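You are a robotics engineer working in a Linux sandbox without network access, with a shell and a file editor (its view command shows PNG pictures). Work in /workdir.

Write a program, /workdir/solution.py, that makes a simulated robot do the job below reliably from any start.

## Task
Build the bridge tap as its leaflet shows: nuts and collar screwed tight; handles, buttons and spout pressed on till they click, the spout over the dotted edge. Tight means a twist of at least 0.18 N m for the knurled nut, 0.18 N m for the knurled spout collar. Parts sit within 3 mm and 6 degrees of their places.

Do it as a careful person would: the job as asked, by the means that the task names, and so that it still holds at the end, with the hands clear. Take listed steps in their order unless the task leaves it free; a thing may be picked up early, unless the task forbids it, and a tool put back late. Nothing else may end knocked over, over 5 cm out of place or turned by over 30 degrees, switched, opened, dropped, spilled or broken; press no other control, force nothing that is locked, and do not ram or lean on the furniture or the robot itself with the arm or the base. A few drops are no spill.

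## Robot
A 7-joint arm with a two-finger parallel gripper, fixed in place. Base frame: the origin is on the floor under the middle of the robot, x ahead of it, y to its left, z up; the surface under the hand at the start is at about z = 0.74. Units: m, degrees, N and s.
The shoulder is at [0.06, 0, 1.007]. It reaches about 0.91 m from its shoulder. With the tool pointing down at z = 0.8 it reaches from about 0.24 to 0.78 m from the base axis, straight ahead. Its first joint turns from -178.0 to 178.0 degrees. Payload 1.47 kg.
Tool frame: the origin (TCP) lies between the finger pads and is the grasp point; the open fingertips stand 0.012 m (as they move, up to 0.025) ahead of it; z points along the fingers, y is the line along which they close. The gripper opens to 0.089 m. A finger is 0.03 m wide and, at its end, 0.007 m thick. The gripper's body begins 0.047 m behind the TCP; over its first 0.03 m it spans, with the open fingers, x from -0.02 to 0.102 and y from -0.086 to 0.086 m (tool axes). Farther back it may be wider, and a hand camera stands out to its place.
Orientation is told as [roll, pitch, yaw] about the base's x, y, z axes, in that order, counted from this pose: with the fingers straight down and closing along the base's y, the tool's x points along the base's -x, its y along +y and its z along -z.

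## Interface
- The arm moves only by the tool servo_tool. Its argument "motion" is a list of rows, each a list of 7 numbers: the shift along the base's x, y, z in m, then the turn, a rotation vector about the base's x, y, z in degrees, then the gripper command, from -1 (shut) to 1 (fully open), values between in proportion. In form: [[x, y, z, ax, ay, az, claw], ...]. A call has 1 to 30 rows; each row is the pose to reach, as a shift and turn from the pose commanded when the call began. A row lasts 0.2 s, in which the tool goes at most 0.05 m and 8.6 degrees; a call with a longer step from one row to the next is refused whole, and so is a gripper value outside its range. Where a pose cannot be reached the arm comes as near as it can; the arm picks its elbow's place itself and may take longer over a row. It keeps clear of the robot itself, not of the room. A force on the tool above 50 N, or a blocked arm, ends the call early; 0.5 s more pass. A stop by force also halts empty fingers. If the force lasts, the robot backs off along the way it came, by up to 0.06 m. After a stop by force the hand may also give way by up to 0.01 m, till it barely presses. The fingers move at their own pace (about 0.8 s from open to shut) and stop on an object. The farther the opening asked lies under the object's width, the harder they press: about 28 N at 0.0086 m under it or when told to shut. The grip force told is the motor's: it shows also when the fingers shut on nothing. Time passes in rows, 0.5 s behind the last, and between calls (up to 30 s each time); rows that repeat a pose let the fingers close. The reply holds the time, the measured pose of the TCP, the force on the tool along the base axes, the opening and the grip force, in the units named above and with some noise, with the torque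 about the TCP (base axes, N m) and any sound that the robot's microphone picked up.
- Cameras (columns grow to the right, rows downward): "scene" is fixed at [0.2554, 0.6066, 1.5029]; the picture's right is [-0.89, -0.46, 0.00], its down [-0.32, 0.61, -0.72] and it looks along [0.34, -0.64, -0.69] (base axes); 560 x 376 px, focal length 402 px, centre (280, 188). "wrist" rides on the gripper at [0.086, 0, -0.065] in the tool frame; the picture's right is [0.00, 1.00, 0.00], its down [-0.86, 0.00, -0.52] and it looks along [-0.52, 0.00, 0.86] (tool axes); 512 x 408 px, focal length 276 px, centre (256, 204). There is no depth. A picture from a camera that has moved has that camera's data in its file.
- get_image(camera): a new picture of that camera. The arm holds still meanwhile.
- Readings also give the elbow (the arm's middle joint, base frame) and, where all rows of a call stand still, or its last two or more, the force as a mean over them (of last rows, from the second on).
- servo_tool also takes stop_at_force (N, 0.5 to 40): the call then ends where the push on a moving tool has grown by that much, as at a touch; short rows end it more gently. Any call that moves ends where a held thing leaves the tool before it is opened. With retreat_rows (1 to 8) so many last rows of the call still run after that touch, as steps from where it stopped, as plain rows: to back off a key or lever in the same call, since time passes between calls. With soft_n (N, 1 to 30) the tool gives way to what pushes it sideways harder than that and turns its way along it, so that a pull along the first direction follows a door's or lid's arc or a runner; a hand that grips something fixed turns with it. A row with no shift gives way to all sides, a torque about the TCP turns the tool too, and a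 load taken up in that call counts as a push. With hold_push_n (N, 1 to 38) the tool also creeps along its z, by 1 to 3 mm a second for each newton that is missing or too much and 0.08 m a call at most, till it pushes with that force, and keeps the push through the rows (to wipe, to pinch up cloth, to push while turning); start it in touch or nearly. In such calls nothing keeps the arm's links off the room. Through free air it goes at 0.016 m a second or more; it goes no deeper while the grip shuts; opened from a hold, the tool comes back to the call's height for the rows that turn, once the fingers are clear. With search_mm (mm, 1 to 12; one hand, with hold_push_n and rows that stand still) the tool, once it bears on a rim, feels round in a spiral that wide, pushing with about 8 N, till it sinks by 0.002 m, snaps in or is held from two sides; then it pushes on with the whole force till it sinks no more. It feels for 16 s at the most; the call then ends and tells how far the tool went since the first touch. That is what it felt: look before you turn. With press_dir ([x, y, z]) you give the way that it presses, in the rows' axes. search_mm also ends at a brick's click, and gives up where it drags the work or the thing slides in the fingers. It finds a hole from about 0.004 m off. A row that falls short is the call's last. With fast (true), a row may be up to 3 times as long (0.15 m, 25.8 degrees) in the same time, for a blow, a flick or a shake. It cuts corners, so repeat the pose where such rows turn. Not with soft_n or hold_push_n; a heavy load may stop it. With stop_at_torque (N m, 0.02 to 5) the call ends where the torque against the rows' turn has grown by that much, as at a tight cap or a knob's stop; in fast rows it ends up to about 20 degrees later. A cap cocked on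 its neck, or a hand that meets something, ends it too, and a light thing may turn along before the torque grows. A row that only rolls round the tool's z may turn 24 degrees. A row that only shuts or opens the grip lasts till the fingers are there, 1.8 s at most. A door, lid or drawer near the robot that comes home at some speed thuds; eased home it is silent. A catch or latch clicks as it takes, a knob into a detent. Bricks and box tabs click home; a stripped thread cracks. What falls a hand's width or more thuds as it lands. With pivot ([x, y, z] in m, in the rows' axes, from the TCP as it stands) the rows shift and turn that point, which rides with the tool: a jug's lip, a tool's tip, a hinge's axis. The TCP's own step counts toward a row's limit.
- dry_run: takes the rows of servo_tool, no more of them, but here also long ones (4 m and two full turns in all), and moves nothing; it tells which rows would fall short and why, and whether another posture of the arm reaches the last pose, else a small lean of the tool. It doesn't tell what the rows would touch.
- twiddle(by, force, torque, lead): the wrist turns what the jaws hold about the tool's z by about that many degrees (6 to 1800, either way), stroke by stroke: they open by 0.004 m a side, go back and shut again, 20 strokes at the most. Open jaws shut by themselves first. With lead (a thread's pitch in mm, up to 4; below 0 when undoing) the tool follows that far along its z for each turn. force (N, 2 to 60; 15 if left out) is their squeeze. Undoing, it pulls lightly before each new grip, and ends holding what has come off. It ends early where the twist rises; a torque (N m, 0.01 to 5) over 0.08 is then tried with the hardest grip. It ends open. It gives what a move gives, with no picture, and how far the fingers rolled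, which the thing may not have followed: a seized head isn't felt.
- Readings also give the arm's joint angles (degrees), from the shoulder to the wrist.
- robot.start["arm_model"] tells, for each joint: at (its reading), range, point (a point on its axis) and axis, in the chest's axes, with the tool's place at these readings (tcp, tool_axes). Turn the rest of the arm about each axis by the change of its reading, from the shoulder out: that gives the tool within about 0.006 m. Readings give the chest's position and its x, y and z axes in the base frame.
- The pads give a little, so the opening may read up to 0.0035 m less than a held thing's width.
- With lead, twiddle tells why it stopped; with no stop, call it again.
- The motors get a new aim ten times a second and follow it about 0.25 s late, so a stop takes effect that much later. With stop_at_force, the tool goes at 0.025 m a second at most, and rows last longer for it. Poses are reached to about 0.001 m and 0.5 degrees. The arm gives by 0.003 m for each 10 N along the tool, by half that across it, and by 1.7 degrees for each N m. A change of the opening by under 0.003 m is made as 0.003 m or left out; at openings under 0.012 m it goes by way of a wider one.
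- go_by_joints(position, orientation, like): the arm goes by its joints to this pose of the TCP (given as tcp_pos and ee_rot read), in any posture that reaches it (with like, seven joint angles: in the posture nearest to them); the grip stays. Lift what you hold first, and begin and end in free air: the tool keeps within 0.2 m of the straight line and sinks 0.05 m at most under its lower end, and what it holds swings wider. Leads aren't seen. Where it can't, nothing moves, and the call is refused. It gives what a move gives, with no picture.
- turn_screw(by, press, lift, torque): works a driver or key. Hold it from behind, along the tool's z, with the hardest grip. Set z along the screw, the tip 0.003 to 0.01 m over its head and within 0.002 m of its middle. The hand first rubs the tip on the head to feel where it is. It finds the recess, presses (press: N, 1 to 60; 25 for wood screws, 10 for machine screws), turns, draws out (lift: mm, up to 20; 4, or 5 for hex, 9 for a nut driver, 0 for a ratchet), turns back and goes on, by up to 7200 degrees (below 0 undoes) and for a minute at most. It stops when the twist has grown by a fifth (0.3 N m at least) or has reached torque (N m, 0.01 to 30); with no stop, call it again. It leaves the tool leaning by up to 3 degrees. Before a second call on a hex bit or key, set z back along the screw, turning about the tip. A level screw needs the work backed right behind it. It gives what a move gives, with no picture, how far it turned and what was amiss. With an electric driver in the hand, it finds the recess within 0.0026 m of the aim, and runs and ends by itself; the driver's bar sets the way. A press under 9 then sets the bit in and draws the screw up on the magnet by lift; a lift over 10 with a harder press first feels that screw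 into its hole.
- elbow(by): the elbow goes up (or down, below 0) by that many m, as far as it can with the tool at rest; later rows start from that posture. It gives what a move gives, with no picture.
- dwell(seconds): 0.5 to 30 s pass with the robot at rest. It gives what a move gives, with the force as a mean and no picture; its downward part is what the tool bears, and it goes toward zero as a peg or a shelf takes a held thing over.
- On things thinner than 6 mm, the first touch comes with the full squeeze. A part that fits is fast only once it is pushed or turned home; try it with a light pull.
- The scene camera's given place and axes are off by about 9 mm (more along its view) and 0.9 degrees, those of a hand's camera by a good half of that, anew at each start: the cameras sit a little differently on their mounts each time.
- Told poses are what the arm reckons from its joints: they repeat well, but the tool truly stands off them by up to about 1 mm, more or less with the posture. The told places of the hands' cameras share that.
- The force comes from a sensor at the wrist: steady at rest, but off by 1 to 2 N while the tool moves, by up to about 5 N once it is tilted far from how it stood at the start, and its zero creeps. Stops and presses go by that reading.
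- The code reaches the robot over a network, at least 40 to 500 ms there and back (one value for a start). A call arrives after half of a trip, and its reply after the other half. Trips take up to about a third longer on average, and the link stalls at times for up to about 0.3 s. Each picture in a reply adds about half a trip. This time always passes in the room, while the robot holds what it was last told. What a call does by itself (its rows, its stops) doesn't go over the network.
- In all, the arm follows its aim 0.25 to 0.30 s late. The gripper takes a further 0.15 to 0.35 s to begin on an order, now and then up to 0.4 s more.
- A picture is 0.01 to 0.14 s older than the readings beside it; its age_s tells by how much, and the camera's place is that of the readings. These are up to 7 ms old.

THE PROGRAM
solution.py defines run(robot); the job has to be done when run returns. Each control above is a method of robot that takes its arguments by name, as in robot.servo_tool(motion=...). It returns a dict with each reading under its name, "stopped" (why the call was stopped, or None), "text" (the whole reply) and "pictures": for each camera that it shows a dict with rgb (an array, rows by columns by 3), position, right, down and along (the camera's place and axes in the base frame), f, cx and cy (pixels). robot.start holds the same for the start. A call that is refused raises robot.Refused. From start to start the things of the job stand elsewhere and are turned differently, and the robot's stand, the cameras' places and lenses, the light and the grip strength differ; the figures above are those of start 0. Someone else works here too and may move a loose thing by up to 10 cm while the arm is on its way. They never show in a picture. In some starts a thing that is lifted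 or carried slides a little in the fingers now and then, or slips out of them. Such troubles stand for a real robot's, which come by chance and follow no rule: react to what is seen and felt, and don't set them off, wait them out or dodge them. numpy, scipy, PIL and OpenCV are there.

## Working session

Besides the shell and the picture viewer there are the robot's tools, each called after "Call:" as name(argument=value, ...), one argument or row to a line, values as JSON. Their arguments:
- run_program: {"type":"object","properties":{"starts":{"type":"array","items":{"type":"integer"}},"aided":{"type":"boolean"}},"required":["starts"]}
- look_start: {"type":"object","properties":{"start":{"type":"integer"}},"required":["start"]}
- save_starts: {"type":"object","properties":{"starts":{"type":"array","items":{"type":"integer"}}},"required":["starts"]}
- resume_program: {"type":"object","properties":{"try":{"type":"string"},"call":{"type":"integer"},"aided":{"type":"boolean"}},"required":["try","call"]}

Start 0 reads:
time_s: 0.0
tcp_pos: [0.3481, -0.3042, 1.1317]
ee_rot: [0.1, 0.1, 0.0]
force: [0.0, 0.0, 0.0]
wrist_torque: [0.0, 0.0, 0.0]
gripper_width: 0.0888
grasp_force: 0.1
joint angles: [-20.6, -11.1, -22.6, 100.7, -4.2, 89.7, 137.2]
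elbow: [0.045, -0.016, 1.3039]
chest position: [-0.0, 0.0, 1.0069]
chest axes: [[1.0, -0.0004, 0.0], [0.0004, 1.0, 0.0], [0.0, 0.0, 1.0]]
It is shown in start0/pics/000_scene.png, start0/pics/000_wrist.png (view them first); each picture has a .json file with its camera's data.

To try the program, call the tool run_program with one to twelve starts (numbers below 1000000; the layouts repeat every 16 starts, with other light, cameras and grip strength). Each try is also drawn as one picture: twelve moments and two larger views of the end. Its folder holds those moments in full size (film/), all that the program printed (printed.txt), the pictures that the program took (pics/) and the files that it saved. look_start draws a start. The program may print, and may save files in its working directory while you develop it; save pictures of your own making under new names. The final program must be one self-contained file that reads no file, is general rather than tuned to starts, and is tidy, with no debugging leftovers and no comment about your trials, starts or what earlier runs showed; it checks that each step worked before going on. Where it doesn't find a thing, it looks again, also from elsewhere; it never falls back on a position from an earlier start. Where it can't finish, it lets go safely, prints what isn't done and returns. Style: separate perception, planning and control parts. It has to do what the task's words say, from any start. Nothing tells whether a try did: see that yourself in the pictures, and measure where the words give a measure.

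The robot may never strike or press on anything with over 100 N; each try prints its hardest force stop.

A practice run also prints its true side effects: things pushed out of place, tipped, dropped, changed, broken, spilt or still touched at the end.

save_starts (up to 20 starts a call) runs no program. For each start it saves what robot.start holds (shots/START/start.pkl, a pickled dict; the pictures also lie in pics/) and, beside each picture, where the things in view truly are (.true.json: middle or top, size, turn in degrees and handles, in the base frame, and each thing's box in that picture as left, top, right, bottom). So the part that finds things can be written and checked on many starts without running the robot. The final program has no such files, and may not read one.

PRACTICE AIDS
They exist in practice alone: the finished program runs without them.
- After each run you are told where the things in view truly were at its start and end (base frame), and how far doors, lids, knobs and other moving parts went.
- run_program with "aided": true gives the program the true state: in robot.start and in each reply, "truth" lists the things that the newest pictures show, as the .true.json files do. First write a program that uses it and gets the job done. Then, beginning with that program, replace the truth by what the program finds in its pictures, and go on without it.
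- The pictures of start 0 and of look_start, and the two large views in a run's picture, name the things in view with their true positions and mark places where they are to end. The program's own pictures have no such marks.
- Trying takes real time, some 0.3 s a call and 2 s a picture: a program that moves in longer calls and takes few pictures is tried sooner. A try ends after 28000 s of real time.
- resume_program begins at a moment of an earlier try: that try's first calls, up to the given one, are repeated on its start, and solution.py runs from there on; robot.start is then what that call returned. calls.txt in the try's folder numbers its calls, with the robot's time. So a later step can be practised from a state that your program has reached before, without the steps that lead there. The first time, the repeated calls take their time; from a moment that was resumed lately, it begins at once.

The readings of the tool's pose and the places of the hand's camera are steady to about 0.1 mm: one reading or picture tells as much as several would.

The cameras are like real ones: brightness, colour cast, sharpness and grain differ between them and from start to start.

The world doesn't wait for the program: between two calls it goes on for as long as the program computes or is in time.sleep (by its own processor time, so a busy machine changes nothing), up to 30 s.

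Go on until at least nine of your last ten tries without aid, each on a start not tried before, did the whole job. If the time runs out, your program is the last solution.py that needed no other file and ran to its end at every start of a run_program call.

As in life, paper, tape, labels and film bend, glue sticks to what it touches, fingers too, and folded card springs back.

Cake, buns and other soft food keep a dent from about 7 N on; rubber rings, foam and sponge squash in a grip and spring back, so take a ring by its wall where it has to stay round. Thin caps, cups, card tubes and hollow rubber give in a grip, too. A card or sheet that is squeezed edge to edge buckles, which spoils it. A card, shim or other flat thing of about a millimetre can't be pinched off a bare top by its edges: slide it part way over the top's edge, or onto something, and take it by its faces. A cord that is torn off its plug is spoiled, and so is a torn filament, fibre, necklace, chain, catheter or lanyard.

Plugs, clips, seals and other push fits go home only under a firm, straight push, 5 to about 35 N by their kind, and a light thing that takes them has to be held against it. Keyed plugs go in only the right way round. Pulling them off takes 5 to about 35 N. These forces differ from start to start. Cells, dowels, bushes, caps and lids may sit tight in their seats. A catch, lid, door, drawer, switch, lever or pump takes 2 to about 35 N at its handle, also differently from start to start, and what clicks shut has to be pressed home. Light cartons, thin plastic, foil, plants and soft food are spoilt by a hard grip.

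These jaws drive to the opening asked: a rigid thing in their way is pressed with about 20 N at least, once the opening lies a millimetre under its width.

```bash
cd /workdir; ls -laR . | head -50; cat start0/pics/*.json; nproc; free -g; python3 -V
```

```text
.:
total 16
drwxr-xr-x  4 agent agent 4096 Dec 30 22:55 .
drwxr-xr-x 22 root  root  4096 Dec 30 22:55 ..
drwxr-xr-x  2 agent agent 4096 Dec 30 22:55 pics
drwxr-xr-x  3 agent agent 4096 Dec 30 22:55 start0

./pics:
total 8
drwxr-xr-x 2 agent agent 4096 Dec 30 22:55 .
drwxr-xr-x 4 agent agent 4096 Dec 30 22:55 ..

./start0:
total 12
drwxr-xr-x 3 agent agent 4096 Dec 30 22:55 .
drwxr-xr-x 4 agent agent 4096 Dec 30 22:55 ..
drwxr-xr-x 2 agent agent 4096 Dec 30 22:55 pics

./start0/pics:
total 644
drwxr-xr-x 2 agent agent   4096 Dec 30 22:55 .
drwxr-xr-x 3 agent agent   4096 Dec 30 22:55 ..
-rw-r--r-- 1 agent agent    197 Jan  1  1970 000_scene.json
-rw-r--r-- 1 agent agent 374100 Jan  1  1970 000_scene.png
-rw-r--r-- 1 agent agent    193 Jan  1  1970 000_wrist.json
-rw-r--r-- 1 agent agent 263131 Jan  1  1970 000_wrist.png
{"position": [0.2554, 0.6066, 1.5029], "right": [-0.8863, -0.4631, 0.0], "down": [-0.3189, 0.6104, -0.725], "along": [0.3357, -0.6426, -0.6887], "f": 402.0, "cx": 280.0, "cy": 188.0, "age_s": 0.07}{"position": [0.2612, -0.3044, 1.1966], "right": [0.0008, 1.0, 0.0029], "down": [0.857, -0.0022, 0.5152], "along": [0.5152, 0.002, -0.857], "f": 275.9, "cx": 256.0, "cy": 204.0, "age_s": 0.102}2
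               total        used        free      shared  buff/cache   available
Mem:               3           0           3           0           0           3
Swap:              0           0           0
Python 3.13.15
```

View /workdir/start0/pics/000_scene.png

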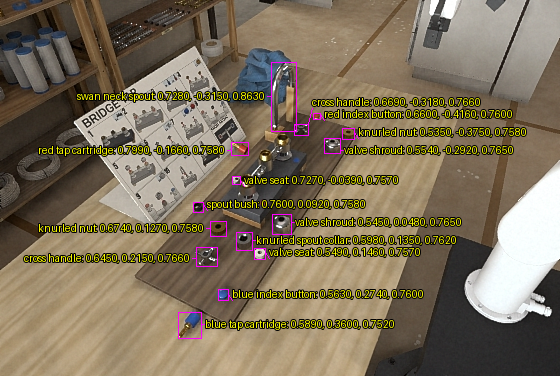

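View /workdir/start0/pics/000_wrist.png

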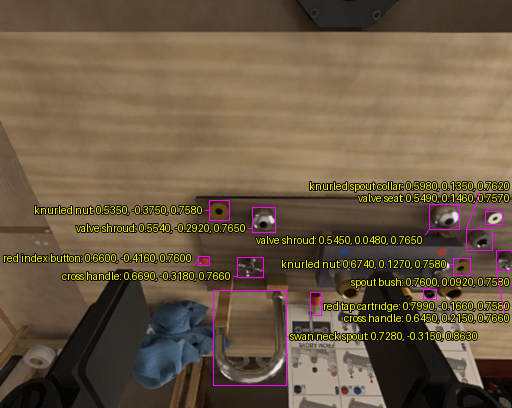

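Call:
save_starts(
  starts=[0,1,2,3,4,5,6,7,8,9,10,11,12,13,14,15],
)

```text
shots/0: start.pkl, pics/000_scene.true.json, pics/000_wrist.true.json
shots/1: start.pkl, pics/000_scene.true.json, pics/000_wrist.true.json
shots/2: start.pkl, pics/000_scene.true.json, pics/000_wrist.true.json
shots/3: start.pkl, pics/000_scene.true.json, pics/000_wrist.true.json
shots/4: start.pkl, pics/000_scene.true.json, pics/000_wrist.true.json
shots/5: start.pkl, pics/000_scene.true.json, pics/000_wrist.true.json
shots/6: start.pkl, pics/000_scene.true.json, pics/000_wrist.true.json
shots/7: start.pkl, pics/000_scene.true.json, pics/000_wrist.true.json
shots/8: start.pkl, pics/000_scene.true.json, pics/000_wrist.true.json
shots/9: start.pkl, pics/000_scene.true.json, pics/000_wrist.true.json
shots/10: start.pkl, pics/000_scene.true.json, pics/000_wrist.true.json
shots/11: start.pkl, pics/000_scene.true.json, pics/000_wrist.true.json
shots/12: start.pkl, pics/000_scene.true.json, pics/000_wrist.true.json
shots/13: start.pkl, pics/000_scene.true.json, pics/000_wrist.true.json
shots/14: start.pkl, pics/000_scene.true.json, pics/000_wrist.true.json
shots/15: start.pkl, pics/000_scene.true.json, pics/000_wrist.true.json
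```

Call:
look_start(
  start=1,
)

```text
time_s: 0.0
tcp_pos: [0.4202, -0.0397, 1.073]
ee_rot: [0.0, 0.0, 0.0]
force: [0.0, 0.0, 0.0]
wrist_torque: [0.0, 0.0, 0.0]
gripper_width: 0.0888
grasp_force: 0.0
joint angles: [-79.8, -44.2, 49.8, 119.4, 32.1, 92.3, 141.9]
elbow: [0.0681, 0.1841, 1.2411]
chest position: [-0.0002, 0.0001, 1.0072]
chest axes: [[1.0, -0.0004, 0.0], [0.0004, 1.0, 0.0], [0.0, 0.0, 1.0]]
pictures: runs/002_start1/pics/000_scene.png, runs/002_start1/pics/000_wrist.png
```

```bash
cd /workdir; ls -R shots/0 runs; cat shots/0/pics/000_scene.true.json; echo; cat shots/0/pics/000_wrist.true.json; python3 -c "
import pickle
d=pickle.load(open('shots/0/start.pkl','rb'))
for k,v in d.items():
    if k!='pictures': print(k, v)
print({k:{kk:(vv.shape if hasattr(vv,'shape') else vv) for kk,vv in v.items()} for k,v in d['pictures'].items()})
"; pip list 2>/dev/null
```

```text
runs:
002_start1

runs/002_start1:
pics

runs/002_start1/pics:
000_scene.json
000_scene.png
000_wrist.json
000_wrist.png

shots/0:
pics
start.pkl

shots/0/pics:
000_scene.json
000_scene.png
000_scene.true.json
000_wrist.json
000_wrist.png
000_wrist.true.json
{"time_s": 0.0, "things": [{"name": "valve seat", "centre": [0.549, 0.146, 0.757], "size": [0.024, 0.024, 0.01], "yaw": -179.0, "tilt": 0, "foot_top_z": [0.752, 0.762], "box": [254, 248, 265, 259]}, {"name": "red tap cartridge", "centre": [0.799, -0.166, 0.758], "size": [0.024, 0.024, 0.054], "yaw": 110.0, "tilt": 75, "foot_top_z": [0.735, 0.78], "box": [231, 142, 248, 155]}, {"name": "valve shroud", "centre": [0.545, 0.048, 0.765], "size": [0.044, 0.044, 0.027], "yaw": 19.0, "tilt": 0, "foot_top_z": [0.752, 0.779], "box": [272, 214, 291, 234]}, {"name": "valve seat", "centre": [0.727, -0.039, 0.757], "size": [0.024, 0.024, 0.01], "yaw":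 -33.0, "tilt": 0, "foot_top_z": [0.752, 0.762], "box": [232, 176, 240, 184]}, {"name": "blue tap cartridge", "centre": [0.589, 0.36, 0.752], "size": [0.024, 0.024, 0.054], "yaw": 178.0, "tilt": 90, "foot_top_z": [0.735, 0.768], "box": [178, 312, 201, 338]}, {"name": "valve shroud", "centre": [0.554, -0.292, 0.765], "size": [0.044, 0.044, 0.027], "yaw": 172.0, "tilt": 0, "foot_top_z": [0.752, 0.779], "box": [324, 138, 340, 153]}, {"name": "spout bush", "centre": [0.76, 0.092, 0.758], "size": [0.022, 0.022, 0.012], "yaw": -122.0, "tilt": 0, "foot_top_z": [0.752, 0.764], "box": [193, 202, 203, 212]}, {"name": "knurled nut", "centre": [0.674, 0.127, 0.758], "size": [0.037, 0.037, 0.013], "yaw": 166.0, "tilt": 0, "foot_top_z": [0.752, 0.765], "box": [210, 221, 226, 236]}, {"name": "cross handle", "centre": [0.645, 0.215, 0.766], "size": [0.054, 0.054, 0.028], "yaw": -90.0, "tilt": 0, "foot_top_z": [0.752, 0.78], "box": [196, 247, 217, 266]}, {"name": "red index button", "centre": [0.66, -0.416, 0.76], "size": [0.021, 0.021, 0.016], "yaw": 18.0, "tilt": 0, "foot_top_z": [0.752, 0.768], "box": [313, 113, 320, 119]}, {"name": "knurled nut", "centre": [0.535, -0.375, 0.758], "size": [0.037, 0.037, 0.013], "yaw": -111.0, "tilt": 0, "foot_top_z": [0.752, 0.765], "box": [342, 128, 354, 139]}, {"name": "cross handle", "centre": [0.669, -0.318, 0.766], "size": [0.054, 0.054, 0.028], "yaw": 162.0, "tilt": 0, "foot_top_z": [0.752, 0.78], "box": [294, 124, 308, 135]}, {"name": "blue index button", "centre": [0.563, 0.274, 0.76], "size": [0.021, 0.021, 0.016], "yaw": -131.0, "tilt": 0, "foot_top_z": [0.752, 0.768], "box": [218, 289, 228, 300]}, {"name": "knurled spout collar", "centre": [0.598, 0.135, 0.762], "size": [0.036, 0.036, 0.021], "yaw": -175.0, "tilt": 0, "foot_top_z": [0.752,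 0.773], "box": [236, 232, 252, 250]}, {"name": "swan neck spout", "centre": [0.728, -0.315, 0.863], "size": [0.024, 0.134, 0.217], "yaw": 0.0, "tilt": 0, "foot_top_z": [0.755, 0.972], "box": [271, 62, 296, 131]}]}
{"time_s": 0.0, "things": [{"name": "valve seat", "centre": [0.549, 0.146, 0.757], "size": [0.024, 0.024, 0.01], "yaw": -179.0, "tilt": 0, "foot_top_z": [0.752, 0.762], "box": [485, 211, 502, 224]}, {"name": "red tap cartridge", "centre": [0.799, -0.166, 0.758], "size": [0.024, 0.024, 0.054], "yaw": 110.0, "tilt": 75, "foot_top_z": [0.735, 0.78], "box": [310, 292, 321, 315]}, {"name": "valve shroud", "centre": [0.545, 0.048, 0.765], "size": [0.044, 0.044, 0.027], "yaw": 19.0, "tilt": 0, "foot_top_z": [0.752, 0.779], "box": [429, 204, 459, 229]}, {"name": "valve seat", "centre": [0.727, -0.039, 0.757], "size": [0.024, 0.024, 0.01], "yaw": -33.0, "tilt": 0, "foot_top_z": [0.752, 0.762]}, {"name": "blue tap cartridge", "centre": [0.589, 0.36, 0.752], "size": [0.024, 0.024, 0.054], "yaw": 178.0, "tilt": 90, "foot_top_z": [0.735, 0.768]}, {"name": "valve shroud", "centre": [0.554, -0.292, 0.765], "size": [0.044, 0.044, 0.027], "yaw": 172.0, "tilt": 0, "foot_top_z": [0.752, 0.779], "box": [252, 207, 275, 232]}, {"name": "spout bush", "centre": [0.76, 0.092, 0.758], "size": [0.022, 0.022, 0.012], "yaw": -122.0, "tilt": 0, "foot_top_z": [0.752, 0.764], "box": [423, 289, 436, 299]}, {"name": "knurled nut", "centre": [0.674, 0.127, 0.758], "size": [0.037, 0.037, 0.013], "yaw": 166.0, "tilt": 0, "foot_top_z": [0.752, 0.765], "box": [453, 258, 470, 275]}, {"name": "cross handle", "centre": [0.645, 0.215, 0.766], "size": [0.054, 0.054, 0.028], "yaw": -90.0, "tilt": 0, "foot_top_z": [0.752, 0.78], "box": [496, 250, 512, 271]}, {"name": "red index button", "centre": [0.66, -0.416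, 0.76], "size": [0.021, 0.021, 0.016], "yaw": 18.0, "tilt": 0, "foot_top_z": [0.752, 0.768], "box": [198, 256, 209, 265]}, {"name": "knurled nut", "centre": [0.535, -0.375, 0.758], "size": [0.037, 0.037, 0.013], "yaw": -111.0, "tilt": 0, "foot_top_z": [0.752, 0.765], "box": [209, 200, 229, 220]}, {"name": "cross handle", "centre": [0.669, -0.318, 0.766], "size": [0.054, 0.054, 0.028], "yaw": 162.0, "tilt": 0, "foot_top_z": [0.752, 0.78], "box": [237, 257, 263, 277]}, {"name": "blue index button", "centre": [0.563, 0.274, 0.76], "size": [0.021, 0.021, 0.016], "yaw": -131.0, "tilt": 0, "foot_top_z": [0.752, 0.768]}, {"name": "knurled spout collar", "centre": [0.598, 0.135, 0.762], "size": [0.036, 0.036, 0.021], "yaw": -175.0, "tilt": 0, "foot_top_z": [0.752, 0.773], "box": [466, 229, 492, 250]}, {"name": "swan neck spout", "centre": [0.728, -0.315, 0.863], "size": [0.024, 0.134, 0.217], "yaw": 0.0, "tilt": 0, "foot_top_z": [0.755, 0.972], "box": [213, 290, 286, 385]}]}stopped None
text time_s: 0.0
tcp_pos: [0.3481, -0.3042, 1.1317]
ee_rot: [0.1, 0.1, 0.0]
force: [0.0, 0.0, 0.0]
wrist_torque: [0.0, 0.0, 0.0]
gripper_width: 0.0888
grasp_force: 0.1
joint angles: [-20.6, -11.1, -22.6, 100.7, -4.2, 89.7, 137.2]
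elbow: [0.045, -0.016, 1.3039]
chest position: [-0.0, 0.0, 1.0069]
chest axes: [[1.0, -0.0004, 0.0], [0.0004, 1.0, 0.0], [0.0, 0.0, 1.0]]
time_s 0.0
tcp_pos [0.3481, -0.3042, 1.1317]
ee_rot [0.1, 0.1, 0.0]
force [0.0, 0.0, 0.0]
wrist_torque [0.0, 0.0, 0.0]
gripper_width 0.0888
grasp_force 0.1
joint angles [-20.6, -11.1, -22.6, 100.7, -4.2, 89.7, 137.2]
elbow [0.045, -0.016, 1.3039]
chest position [-0.0, 0.0, 1.0069]
chest axes [[1.0, -0.0004, 0.0], [0.0004, 1.0, 0.0], [0.0, 0.0, 1.0]]
arm_model {'at': [-20.56, -11.1, -22.62, 100.67, -4.23, 89.71, 137.22], 'range': [[-175.0, 175.0], [-116.0, 118.0], [-175.0, 175.0], [-3.0, 181.0], [-175.0, 175.0], [-95.0, 178.0], [-175.0, 175.0]], 'point': [[0.06, 0.0, 0.0], [0.06, 0.0, 0.0], [0.0072, 0.0198, 0.2875], [0.0446, -0.0158, 0.2968], [0.2925, -0.2529, 0.3718], [0.2925, -0.2529, 0.3718], [0.3482, -0.3044, 0.2746]], 'axis': [[0.0, 0.0, 1.0], [0.3512, 0.9363, 0.0], [-0.1803, 0.0676, 0.9813], [0.6776, 0.7317, 0.0741], [0.7341, -0.6791, -0.0069], [0.6791, 0.7341, 0.0003], [-0.0012, 0.0015, -1.0]], 'slides': [False, False, False, False, False, False, False], 'tcp': [0.348, -0.3042, 0.1248], 'tool_axes': [[-1.0, -0.0002, 0.0012], [-0.0002, 1.0, 0.0015], [-0.0012, 0.0015, -1.0]]}
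{'scene': {'position': (3,), 'right': (3,), 'down': (3,), 'along': (3,), 'f': 402.0, 'cx': 280.0, 'cy': 188.0, 'age_s': 0.07, 'rgb': (376, 560, 3)}, 'wrist': {'position': (3,), 'right': (3,), 'down': (3,), 'along': (3,), 'f': 275.9, 'cx': 256.0, 'cy': 204.0, 'age_s': 0.102, 'rgb': (408, 512, 3)}}
```

View /workdir/runs/002_start1/pics/000_scene.png

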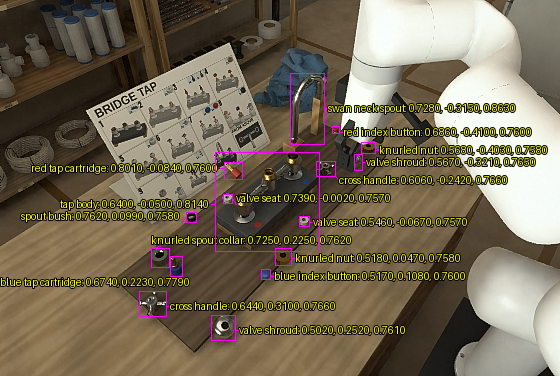

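View /workdir/runs/002_start1/pics/000_wrist.png

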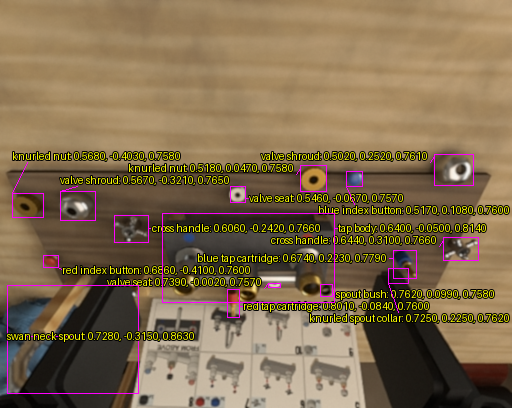

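```bash
cd /workdir; mkdir -p v; cat > mont.py <<'E'
import sys,cv2,numpy as np
def montage(files,out,cols,scale=1.0,crop=None):
    ims=[]
    for f in files:
        im=cv2.imread(f)
        if crop: im=im[crop[1]:crop[3],crop[0]:crop[2]]
        im=cv2.resize(im,None,fx=scale,fy=scale,interpolation=cv2.INTER_CUBIC)
        cv2.putText(im,'/'.join(f.split('/')[-3:]),(3,12),0,0.4,(0,255,255),1)
        ims.append(im)
    h=max(i.shape[0] for i in ims);w=max(i.shape[1] for i in ims)
    rows=(len(ims)+cols-1)//cols
    M=np.zeros((rows*h,cols*w,3),np.uint8)
    for k,i in enumerate(ims): M[k//cols*h:k//cols*h+i.shape[0],k%cols*w:k%cols*w+i.shape[1]]=i
    cv2.imwrite(out,M)
if __name__=='__main__':
    montage(sys.argv[4:],sys.argv[1],int(sys.argv[2]),float(sys.argv[3]))
E
python3 -c "
from mont import *
montage([f'shots/{i}/pics/000_scene.png' for i in range(8)],'v/a.png',4,1.0,(60,20,520,376))
montage([f'shots/{i}/pics/000_scene.png' for i in range(8,16)],'v/b.png',4,1.0,(60,20,520,376))
"
python3 - <<'E'
import json
for i in range(16):
    d=json.load(open(f'/workdir/shots/{i}/pics/000_scene.true.json'))
    print('---',i)
    for t in sorted(d['things'],key=lambda t:t['name']): print(' ',t['name'][:12],t['centre'],t['yaw'],t['tilt'], t['size'] if t['name']=='tap body' else '', {k:v for k,v in t.items() if k not in('name','centre','size','yaw','tilt','foot_top_z','box')} or '')
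E
```

```text
--- 0
  blue index b [0.563, 0.274, 0.76] -131.0 0  
  blue tap car [0.589, 0.36, 0.752] 178.0 90  
  cross handle [0.645, 0.215, 0.766] -90.0 0  
  cross handle [0.669, -0.318, 0.766] 162.0 0  
  knurled nut [0.674, 0.127, 0.758] 166.0 0  
  knurled nut [0.535, -0.375, 0.758] -111.0 0  
  knurled spou [0.598, 0.135, 0.762] -175.0 0  
  red index bu [0.66, -0.416, 0.76] 18.0 0  
  red tap cart [0.799, -0.166, 0.758] 110.0 75  
  spout bush [0.76, 0.092, 0.758] -122.0 0  
  swan neck sp [0.728, -0.315, 0.863] 0.0 0  
  valve seat [0.549, 0.146, 0.757] -179.0 0  
  valve seat [0.727, -0.039, 0.757] -33.0 0  
  valve shroud [0.545, 0.048, 0.765] 19.0 0  
  valve shroud [0.554, -0.292, 0.765] 172.0 0  
--- 1
  blue index b [0.517, 0.108, 0.76] -165.0 0  
  blue tap car [0.674, 0.223, 0.779] -4.0 0  
  cross handle [0.644, 0.31, 0.766] -142.0 0  
  cross handle [0.606, -0.242, 0.766] 64.0 0  
  knurled nut [0.518, 0.047, 0.758] 59.0 0  
  knurled nut [0.568, -0.403, 0.758] 93.0 0  
  knurled spou [0.725, 0.225, 0.762] -90.0 0  
  red index bu [0.686, -0.41, 0.76] -68.0 0  
  red tap cart [0.801, -0.084, 0.76] -45.0 69  
  spout bush [0.762, 0.099, 0.758] -126.0 0  
  swan neck sp [0.728, -0.315, 0.863] 0.0 0  
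  tap body [0.64, -0.05, 0.814] -90.0 0 [0.26, 0.11, 0.124] 
  valve seat [0.546, -0.067, 0.757] 135.0 0  
  valve seat [0.739, -0.002, 0.757] -97.0 0  
  valve shroud [0.502, 0.252, 0.761] 147.0 23  
  valve shroud [0.567, -0.321, 0.765] 23.0 0  
--- 2
  blue index b [0.518, 0.107, 0.76] -29.0 0  
  blue tap car [0.519, 0.242, 0.779] -178.0 0  
  cross handle [0.646, 0.279, 0.766] 145.0 0  
  cross handle [0.645, -0.315, 0.766] -90.0 0  
  knurled nut [0.566, 0.305, 0.758] -5.0 0  
  knurled nut [0.533, -0.032, 0.758] 142.0 0  
  knurled spou [0.528, 0.177, 0.762] 130.0 0  
  red index bu [0.524, -0.34, 0.76] -29.0 0  
  red tap cart [0.579, -0.286, 0.779] 89.0 0  
  spout bush [0.788, 0.125, 0.746] -120.0 0  
  swan neck sp [0.728, -0.315, 0.863] 0.0 0  
  tap body [0.64, -0.05, 0.814] -90.0 0 [0.26, 0.11, 0.124] 
  valve seat [0.597, 0.212, 0.757] -136.0 0  
  valve seat [0.597, -0.222, 0.757] 11.0 0  
  valve shroud [0.624, 0.13, 0.765] -162.0 0  
  valve shroud [0.734, -0.059, 0.765] -180.0 0  
--- 3
  blue index b [0.66, 0.285, 0.76] -90.0 0  
  blue tap car [0.47, 0.127, 0.752] 90.0 90  
  cross handle [0.651, 0.183, 0.766] -15.0 0  
  cross handle [0.585, -0.308, 0.766] 76.0 0  
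  knurled nut [0.507, 0.249, 0.755] -79.0 32  
  knurled nut [0.509, -0.398, 0.756] -51.0 37  
  knurled spou [0.576, 0.345, 0.757] -4.0 90  
  red index bu [0.593, -0.417, 0.76] 92.0 0  
  red tap cart [0.735, -0.084, 0.779] 119.0 0  
  spout bush [0.785, 0.208, 0.746] 34.0 0  
  swan neck sp [0.728, -0.315, 0.863] 0.0 0  
  tap body [0.64, -0.05, 0.814] -90.0 0 [0.26, 0.11, 0.124] 
  valve seat [0.575, 0.159, 0.757] 147.0 0  
  valve seat [0.687, -0.345, 0.757] -177.0 0  
  valve shroud [0.525, -0.138, 0.765] -104.0 0  
  valve shroud [0.564, -0.229, 0.765] 149.0 0  
--- 4
  blue index b [0.611, 0.259, 0.748] 87.0 180  
  blue tap car [0.609, 0.062, 0.779] -90.0 0  
  cross handle [0.536, 0.024, 0.766] -19.0 0  
  cross handle [0.782, -0.291, 0.757] 53.0 56  
  knurled nut [0.528, 0.174, 0.758] 105.0 0  
  knurled nut [0.54, -0.516, 0.758] -67.0 0  
  knurled spou [0.725, 0.125, 0.762] -90.0 0  
  red index bu [0.527, -0.266, 0.76] -59.0 0  
  red tap cart [0.754, -0.218, 0.779] 99.0 0  
  spout bush [0.714, 0.063, 0.758] 115.0 0  
  swan neck sp [0.728, -0.415, 0.863] 0.0 0  
  valve seat [0.656, 0.022, 0.757] 91.0 0  
  valve seat [0.571, -0.415, 0.757] -34.0 0  
  valve shroud [0.522, -0.097, 0.765] -89.0 0  
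  valve shroud [0.63, -0.316, 0.765] 85.0 0  
--- 5
  blue index b [0.66, 0.085, 0.76] -90.0 0  
  blue tap car [0.644, -0.059, 0.779] -111.0 0  
  cross handle [0.645, 0.015, 0.766] -90.0 0  
  cross handle [0.665, -0.491, 0.766] 115.0 0  
  knurled nut [0.587, 0.101, 0.758] -128.0 0  
  knurled nut [0.52, -0.571, 0.758] 167.0 0  
  knurled spou [0.725, 0.025, 0.762] -90.0 0  
  red index bu [0.524, -0.353, 0.76] 89.0 0  
  red tap cart [0.555, -0.426, 0.779] -120.0 0  
  spout bush [0.736, -0.109, 0.758] 46.0 0  
  swan neck sp [0.728, -0.515, 0.863] 0.0 0  
  valve seat [0.555, -0.039, 0.757] -94.0 0  
  valve seat [0.556, -0.208, 0.757] -179.0 0  
  valve shroud [0.503, -0.101, 0.762] -40.0 25  
  valve shroud [0.763, -0.399, 0.765] 11.0 0  
--- 6
  blue index b [0.605, 0.114, 0.76] -71.0 0  
  blue tap car [0.518, 0.178, 0.779] 134.0 0  
  cross handle [0.516, -0.054, 0.766] -69.0 0  
  cross handle [0.645, -0.315, 0.766] -90.0 0  
  knurled nut [0.509, 0.269, 0.756] -8.0 35  
  knurled nut [0.603, -0.426, 0.756] -44.0 38  
  knurled spou [0.64, 0.332, 0.757] -133.0 28  
  red index bu [0.544, -0.378, 0.76] -36.0 0  
  red tap cart [0.566, -0.268, 0.779] -157.0 0  
  spout bush [0.738, 0.206, 0.758] 135.0 0  
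  swan neck sp [0.728, -0.315, 0.863] 0.0 0  
  tap body [0.64, -0.05, 0.814] -90.0 0 [0.26, 0.11, 0.124] 
  valve seat [0.682, 0.141, 0.757] -106.0 0  
  valve seat [0.724, -0.066, 0.757] -9.0 0  
  valve shroud [0.529, 0.05, 0.765] 45.0 0  
  valve shroud [0.789, -0.111, 0.753] 5.0 0  
--- 7
  blue index b [0.525, -0.138, 0.748] -11.0 180  
  blue tap car [0.655, -0.132, 0.752] 136.0 90  
  cross handle [0.608, -0.304, 0.766] -135.0 0  
  cross handle [0.233, -0.679, 0.766] -135.0 0  
  knurled nut [0.584, -0.209, 0.758] 135.0 0  
  knurled nut [0.13, -0.732, 0.756] 109.0 36  
  knurled spou [0.672, -0.354, 0.762] -135.0 0  
  red index bu [0.232, -0.447, 0.748] -166.0 180  
  red tap cart [0.273, -0.605, 0.779] 24.0 0  
  spout bush [0.575, -0.452, 0.758] -110.0 0  
  swan neck sp [0.292, -0.738, 0.863] -45.0 0  
  tap body [0.417, -0.488, 0.814] -135.0 0 [0.26, 0.11, 0.124] 
  valve seat [0.476, -0.268, 0.757] 83.0 0  
  valve seat [0.34, -0.63, 0.757] -39.0 0  
  valve shroud [0.537, -0.346, 0.765] -72.0 0  
  valve shroud [0.559, -0.521, 0.765] -34.0 0  
--- 8
  blue index b [0.675, 0.255, 0.76] -107.0 0  
  blue tap car [0.54, 0.247, 0.779] -120.0 0  
  cross handle [0.534, 0.005, 0.766] -122.0 0  
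  cross handle [0.647, -0.28, 0.766] -99.0 0  
  knurled nut [0.61, 0.258, 0.758] 100.0 0  
  knurled nut [0.52, -0.12, 0.758] -28.0 0  
  knurled spou [0.725, 0.275, 0.762] -90.0 0  
  red index bu [0.535, -0.184, 0.76] -56.0 0  
  red tap cart [0.668, -0.194, 0.779] -65.0 0  
  spout bush [0.735, 0.113, 0.758] -43.0 0  
  swan neck sp [0.728, -0.265, 0.863] 0.0 0  
  valve seat [0.539, 0.153, 0.757] -138.0 0  
  valve seat [0.797, -0.059, 0.745] -43.0 0  
  valve shroud [0.645, 0.185, 0.765] -90.0 0  
  valve shroud [0.782, -0.276, 0.76] 77.0 20  
--- 9
  blue index b [0.664, 0.191, 0.76] 123.0 0  
  blue tap car [0.54, 0.027, 0.779] 99.0 0  
  cross handle [0.542, 0.119, 0.766] 7.0 0  
  cross handle [0.642, -0.197, 0.766] 33.0 0  
  knurled nut [0.665, 0.26, 0.758] -52.0 0  
  knurled nut [0.59, -0.35, 0.758] -14.0 0  
  knurled spou [0.594, 0.243, 0.762] -57.0 0  
  red index bu [0.437, -0.332, 0.749] 19.0 50  
  red tap cart [0.551, -0.3, 0.779] 171.0 0  
  spout bush [0.797, 0.121, 0.746] -130.0 180  
  swan neck sp [0.728, -0.265, 0.863] 0.0 0  
  valve seat [0.521, -0.116, 0.757] 119.0 0  
  valve seat [0.565, -0.18, 0.757] -90.0 0  
  valve shroud [0.5, 0.24, 0.761] -100.0 22  
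  valve shroud [0.748, -0.101, 0.765] -178.0 0  
--- 10
  blue index b [0.741, -0.179, 0.748] -23.0 0  
  blue tap car [0.782, 0.042, 0.752] 92.0 90  
  cross handle [0.654, -0.061, 0.766] -84.0 0  
  cross handle [0.605, 0.465, 0.766] 90.0 0  
  knurled nut [0.742, -0.126, 0.755] -79.0 33  
  knurled nut [0.719, 0.547, 0.758] -151.0 0  
  knurled spou [0.603, -0.13, 0.762] 120.0 0  
  red index bu [0.561, 0.519, 0.76] -119.0 0  
  red tap cart [0.619, 0.408, 0.779] -13.0 0  
  spout bush [0.499, -0.025, 0.758] -137.0 0  
  swan neck sp [0.522, 0.465, 0.863] 180.0 0  
  tap leaflet [0.344, 0.293, 0.873] 87.0 0  
  valve seat [0.548, -0.073, 0.757] 24.0 0  
  valve seat [0.505, 0.348, 0.757] 129.0 0  
  valve shroud [0.708, 0.138, 0.765] -88.0 0  
  valve shroud [0.691, 0.387, 0.765] 107.0 0  
--- 11
  blue index b [0.507, 0.156, 0.749] -96.0 50  
  blue tap car [0.582, 0.262, 0.779] 153.0 0  
  cross handle [0.695, 0.165, 0.766] -90.0 0  
  cross handle [0.607, -0.362, 0.766] 1.0 0  
  knurled nut [0.581, -0.071, 0.758] -165.0 0  
  knurled nut [0.642, -0.479, 0.755] -138.0 30  
  knurled spou [0.554, 0.033, 0.758] -82.0 29  
  red index bu [0.585, -0.42, 0.76] 93.0 0  
  red tap cart [0.636, -0.298, 0.779] -156.0 0  
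  spout bush [0.75, 0.114, 0.758] 131.0 0  
  swan neck sp [0.778, -0.365, 0.863] 0.0 0  
  valve seat [0.545, 0.087, 0.745] -157.0 180  
  valve seat [0.639, -0.256, 0.757] 175.0 0  
  valve shroud [0.688, 0.073, 0.765] 20.0 0  
  valve shroud [0.839, -0.229, 0.753] 105.0 0  
--- 12
  blue index b [0.538, 0.087, 0.76] -52.0 0  
  blue tap car [0.516, -0.076, 0.779] 4.0 0  
  cross handle [0.657, 0.314, 0.766] -60.0 0  
  cross handle [0.569, -0.291, 0.766] 31.0 0  
  knurled nut [0.574, 0.245, 0.758] 27.0 0  
  knurled nut [0.506, -0.205, 0.754] -103.0 29  
  knurled spou [0.551, 0.18, 0.762] -129.0 0  
  red index bu [0.599, -0.38, 0.76] 82.0 0  
  red tap cart [0.743, -0.074, 0.779] -147.0 0  
  spout bush [0.754, 0.154, 0.758] 104.0 0  
  swan neck sp [0.728, -0.315, 0.863] 0.0 0  
  valve seat [0.533, -0.023, 0.757] -6.0 0  
  valve seat [0.796, -0.033, 0.745] -43.0 0  
  valve shroud [0.731, 0.226, 0.765] -8.0 0  
  valve shroud [0.809, -0.306, 0.753] -67.0 0  
--- 13
  blue index b [0.571, 0.012, 0.76] -108.0 0  
  blue tap car [0.54, -0.117, 0.779] 60.0 0  
  cross handle [0.522, 0.176, 0.766] -21.0 0  
  cross handle [0.584, -0.387, 0.766] -149.0 0  
  knurled nut [0.507, 0.069, 0.755] 16.0 30  
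  knurled nut [0.549, -0.276, 0.758] 176.0 0  
  knurled spou [0.681, 0.123, 0.762] 171.0 0  
  red index bu [0.52, -0.375, 0.76] 51.0 0  
  red tap cart [0.723, -0.224, 0.779] -156.0 0  
  spout bush [0.735, 0.1, 0.758] -49.0 0  
  swan neck sp [0.728, -0.415, 0.863] 0.0 0  
  valve seat [0.617, 0.149, 0.757] -24.0 0  
  valve seat [0.632, -0.322, 0.757] 111.0 0  
  valve shroud [0.668, 0.061, 0.765] 11.0 0  
  valve shroud [0.751, -0.301, 0.765] 30.0 0  
--- 14
  blue index b [0.599, 0.275, 0.76] 38.0 0  
  blue tap car [0.702, 0.221, 0.779] -19.0 0  
  cross handle [0.645, 0.215, 0.766] -90.0 0  
  cross handle [0.796, -0.313, 0.754] -86.0 0  
  knurled nut [0.541, 0.324, 0.757] 175.0 40  
  knurled nut [0.541, -0.352, 0.758] -51.0 0  
  knurled spou [0.532, 0.263, 0.762] -5.0 0  
  red index bu [0.66, -0.385, 0.76] -90.0 0  
  red tap cart [0.639, -0.266, 0.779] -14.0 0  
  spout bush [0.76, 0.124, 0.758] 96.0 0  
  swan neck sp [0.728, -0.315, 0.863] 0.0 0  
  tap body [0.64, -0.05, 0.814] -90.0 0 [0.26, 0.11, 0.124] 
  valve seat [0.538, -0.082, 0.757] 180.0 0  
  valve seat [0.748, -0.076, 0.757] 91.0 0  
  valve shroud [0.681, 0.136, 0.765] 179.0 0  
  valve shroud [0.774, -0.161, 0.763] 81.0 30  
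--- 15
  blue index b [0.488, 0.295, 0.748] 151.0 180  
  blue tap car [0.524, 0.184, 0.779] -95.0 0  
  cross handle [0.645, 0.315, 0.766] -90.0 0  
  cross handle [0.608, -0.244, 0.766] 152.0 0  
  knurled nut [0.556, 0.397, 0.758] 39.0 0  
  knurled nut [0.568, -0.316, 0.758] -78.0 0  
  knurled spou [0.63, 0.389, 0.762] -151.0 0  
  red index bu [0.686, -0.274, 0.76] 112.0 0  
  red tap cart [0.789, -0.194, 0.767] -142.0 0  
  spout bush [0.774, 0.29, 0.752] -162.0 50  
  swan neck sp [0.728, -0.215, 0.863] 0.0 0  
  tap body [0.64, 0.05, 0.814] -90.0 0 [0.26, 0.11, 0.124] 
  valve seat [0.67, 0.236, 0.757] 114.0 0  
  valve seat [0.557, -0.011, 0.757] -108.0 0  
  valve shroud [0.506, 0.055, 0.763] 23.0 31  
  valve shroud [0.738, 0.006, 0.765] 64.0 0  
```

View /workdir/v/a.png

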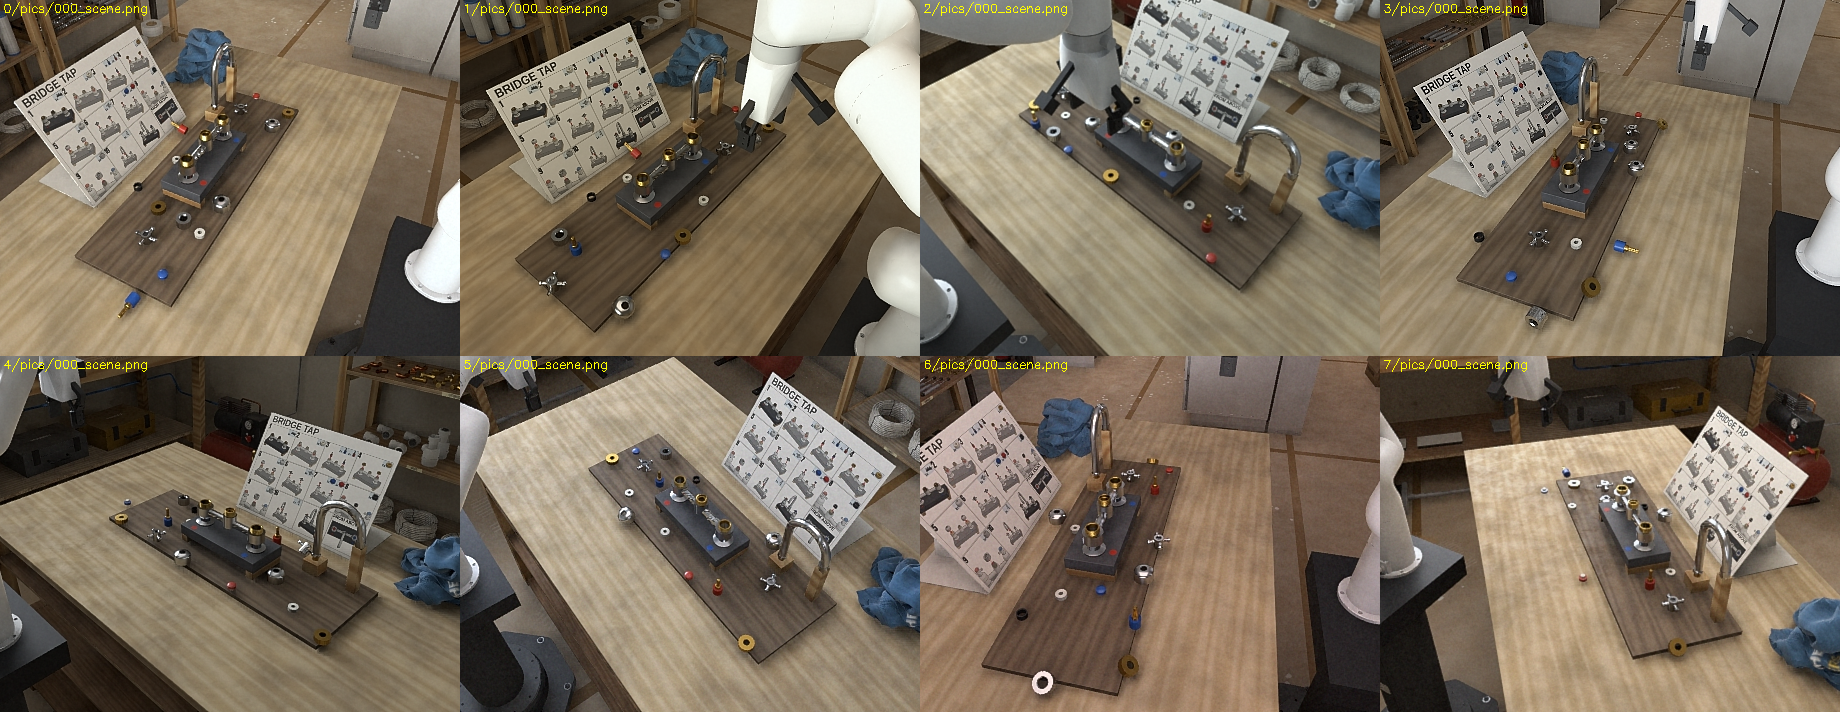

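View /workdir/v/b.png

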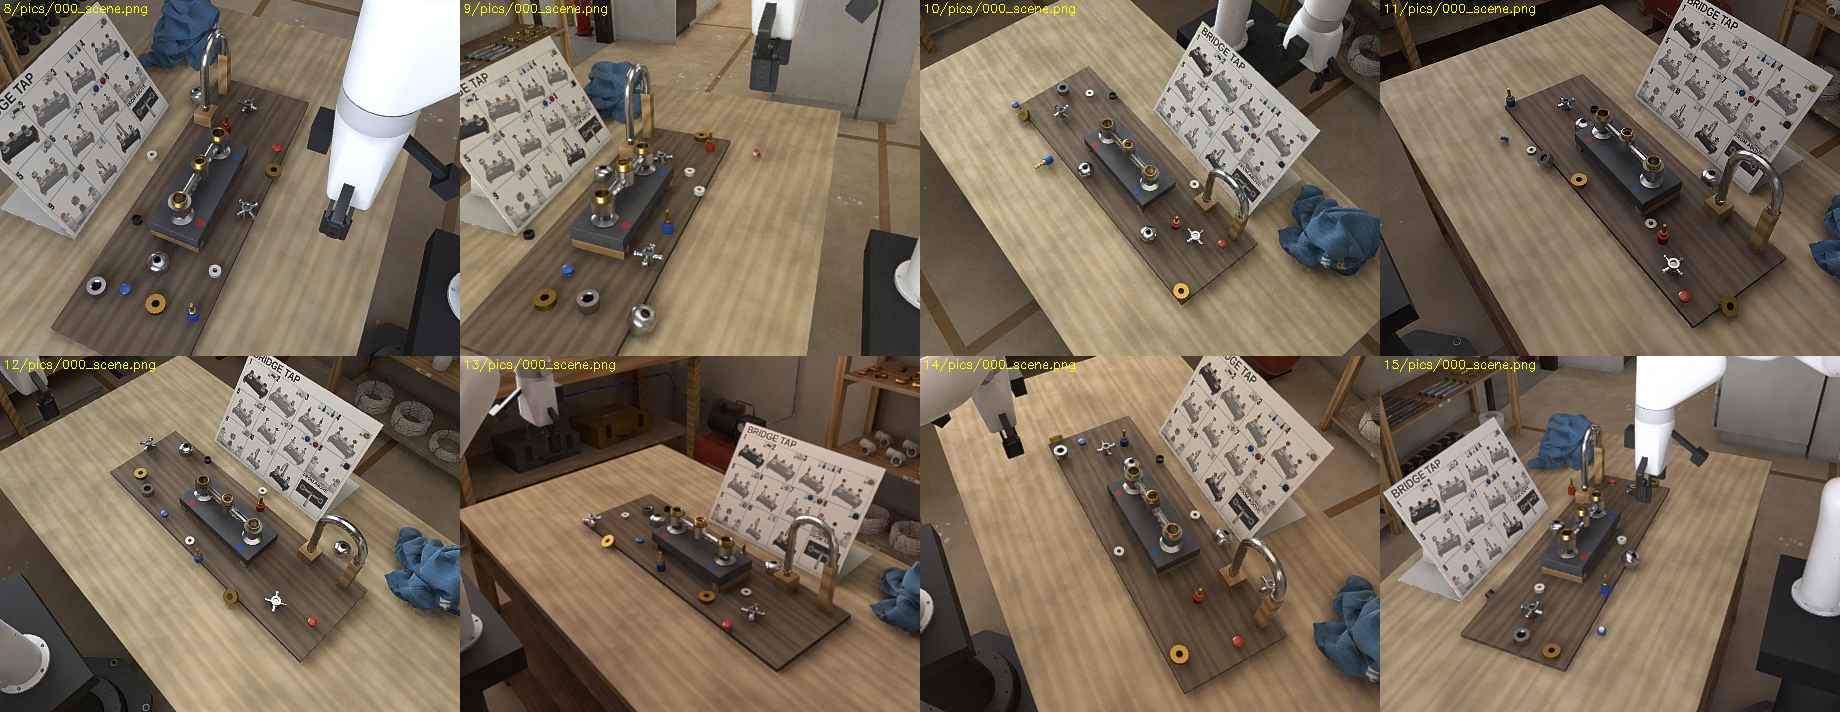

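```bash
cd /workdir; cat > solution.py <<'E'
import numpy as np, os, sys
from scipy.spatial.transform import Rotation as Rot
R0=np.diag([-1.,1,-1])
def rot(rpy): return Rot.from_euler('xyz',rpy,degrees=True).as_matrix()@R0
class A:
    def __init__(s,r):
        s.r=r; s.last=r.start; s.p=np.array(r.start['tcp_pos']); s.R=rot(r.start['ee_rot']); s.g=1
    def move(s,p,R,g=None,**kw):
        g=s.g if g is None else g; s.g=g
        d=np.array(p)-s.p; rv=Rot.from_matrix(R@s.R.T).as_rotvec(degrees=True)
        n=int(max(1,np.ceil(np.linalg.norm(d)/0.04),np.ceil(np.linalg.norm(rv)/8)))
        rows=[list(d*k/n)+list(rv*k/n)+[g] for k in range(1,n+1)]
        s.last=s.r.servo_tool(motion=rows,**kw); s.p=np.array(p,float); s.R=R
        print(s.last['text'], list(s.last['pictures']))
def run(robot):
    print(os.getcwd(), os.listdir('.'), os.path.exists('/workdir/mont.py'), sys.version, os.cpu_count())
    a=A(robot)
    cam=np.array([0.086,0,-0.065])
    def view(c,R):
        a.move(np.array(c)-R@cam,R); r=robot.get_image(camera='wrist'); print(r['text'])
    a.move([0.5,-0.05,1.15],rot([0,0,0]),g=-1)
    view([0.62,-0.05,1.1],rot([0,-20,0]))
    for y in (0.1,0.0,-0.1,-0.2):
        view([0.76,y,1.03],rot([0,-25,0]))
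    for y in (-0.2,-0.1,0,0.1):
        view([0.72,y,0.95],rot([0,-25,0]))
E
```

```text
(no output)
```

Call:
run_program(
  starts=[0],
  aided=true,
)

```text
start 0: the program ran to its end; ended at 30 s after 19 calls; force stops 0; side effects: none; picture: runs/003_start0/film.png
truly, at the start (base frame, m): valve seat middle [0.549, 0.146, 0.757], turned -179.0 degrees; red tap cartridge middle [0.799, -0.166, 0.758], turned 110.0 degrees; valve shroud middle [0.545, 0.048, 0.765], turned 19.0 degrees; valve seat middle [0.727, -0.039, 0.757], turned -33.0 degrees; blue tap cartridge middle [0.589, 0.36, 0.752], turned 178.0 degrees; valve shroud middle [0.554, -0.292, 0.765], turned 172.0 degrees; spout bush middle [0.76, 0.092, 0.758], turned -122.0 degrees; knurled nut middle [0.674, 0.127, 0.758], turned 166.0 degrees; cross handle middle [0.645, 0.215, 0.766], turned -90.0 degrees; red index button middle [0.66, -0.416, 0.76], turned 18.0 degrees; knurled nut middle [0.535, -0.375, 0.758], turned -111.0 degrees; cross handle middle [0.669, -0.318, 0.766], turned 162.0 degrees; blue index button middle [0.563, 0.274, 0.76], turned -131.0 degrees; knurled spout collar middle [0.598, 0.135, 0.762], turned -175.0 degrees; swan neck spout middle [0.728, -0.315, 0.863], turned 0.0 degrees
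truly, at the end (base frame, m): valve seat middle [0.549, 0.146, 0.757], turned -179.0 degrees; red tap cartridge middle [0.799, -0.166, 0.758], turned 110.0 degrees; valve shroud middle [0.545, 0.048, 0.765], turned 19.0 degrees; valve seat middle [0.727, -0.039, 0.757], turned -33.0 degrees; blue tap cartridge middle [0.589, 0.36, 0.752], turned 178.0 degrees; spout bush middle [0.76, 0.092, 0.758], turned -122.0 degrees; knurled nut middle [0.674, 0.127, 0.758], turned 166.0 degrees; cross handle middle [0.645, 0.215, 0.766], turned -90.0 degrees; blue index button middle [0.563, 0.274, 0.76], turned -131.0 degrees; knurled spout collar middle [0.598, 0.135, 0.762], turned -175.0 degrees; swan neck spout middle [0.728, -0.315, 0.863], turned 0.0 degrees; tap leaflet middle [0.915, -0.025, 0.873], turned -91.0 degrees; tap body middle [0.64, -0.05, 0.814], turned -90.0 degrees; tap kit board middle [0.64, -0.05, 0.808], turned -90.0 degrees
 row 3 (row 3: the arm is stretched; short by 0.023 m and 0.0 degrees)
joints allow a turn about the tool's z of: [10.0, -350.0]
chest position: [-0.0, 0.0, 1.0069]
chest axes: [[1.0, 0.0, 0.0], [0.0, 1.0, 0.0], [0.0, 0.0, 1.0]] []
taken
time_s: 17.8
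tcp_pos: [0.8367, -0.1232, 1.0151]
ee_rot: [0.1, -24.7, 0.1]
force: [0.1, -0.8, 0.0]
wrist_torque: [0.09, 0.01, 0.06]
gripper_width: 0.0
grasp_force: 21.1
joint angles: [-1.8, 66.1, -52.4, 20.8, 55.4, 77.0, 161.3]
elbow: [0.3391, -0.0502, 1.0961]
out of reach, approached as far as the arm can: row 1 (row 1: the arm is stretched; short by 0.012 m and 0.0 degrees)
joints allow a turn about the tool's z of: [10.0, -340.0]
chest position: [-0.0, -0.0001, 1.0069]
chest axes: [[1.0, 0.0, 0.0], [0.0, 1.0, 0.0001], [0.0, -0.0001, 1.0]] []
taken
time_s: 20.2
tcp_pos: [0.7962, -0.1225, 0.9352]
ee_rot: [-0.1, -25.0, 0.1]
force: [0.0, 0.1, 0.1]
wrist_torque: [0.01, 0.01, -0.01]
gripper_width: 0.0
grasp_force: 19.8
joint angles: [21.8, 53.7, -55.2, 69.9, 57.9, 55.8, 143.2]
elbow: [0.312, 0.0541, 1.156]
joints allow a turn about the tool's z of: [30.0, -360.0]
chest position: [-0.0001, 0.0, 1.0069]
chest axes: [[1.0, 0.0, 0.0001], [0.0, 1.0, 0.0], [-0.0001, 0.0, 1.0]] []
taken
time_s: 23.2
tcp_pos: [0.7965, -0.0241, 0.9354]
ee_rot: [-0.1, -24.9, -0.1]
force: [0.0, 0.0, 0.5]
wrist_torque: [0.01, 0.03, 0.01]
gripper_width: 0.0
grasp_force: 19.8
joint angles: [33.7, 53.2, -58.2, 74.0, 56.5, 53.6, 151.2]
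elbow: [0.2939, 0.1022, 1.16]
joints allow a turn about the tool's z of: [20.0, -360.0]
chest position: [-0.0, 0.0, 1.0069]
chest axes: [[1.0, 0.0, 0.0], [0.0, 1.0, 0.0], [0.0, 0.0, 1.0]] []
taken
time_s: 26.2
tcp_pos: [0.796, 0.0765, 0.9357]
ee_rot: [-0.1, -24.8, 0.0]
force: [0.5, 0.2, 0.3]
wrist_torque: [-0.02, 0.07, 0.0]
gripper_width: 0.0
grasp_force: 19.9
joint angles: [42.1, 54.3, -58.7, 72.8, 53.2, 52.8, 161.7]
elbow: [0.278, 0.1369, 1.1559]
joints allow a turn about the tool's z of: [10.0, -360.0]
chest position: [-0.0, 0.0, 1.0069]
chest axes: [[1.0, 0.0, 0.0], [0.0, 1.0, 0.0], [0.0, 0.0, 1.0]] []
taken
time_s: 29.2
tcp_pos: [0.796, 0.1768, 0.9359]
ee_rot: [-0.1, -24.8, 0.0]
force: [0.4, -0.1, -0.2]
wrist_torque: [0.0, 0.03, 0.02]
gripper_width: 0.0
grasp_force: 20.4
joint angles: [47.1, 59.1, -60.2, 64.8, 51.8, 55.7, 173.3]
elbow: [0.274, 0.1629, 1.1348]
joints allow a turn about the tool's z of: [0.0, -360.0]
chest position: [-0.0, 0.0, 1.0069]
chest axes: [[1.0, 0.0, 0.0], [0.0, 1.0, 0.0], [0.0, 0.0, 1.0]] []
taken
```

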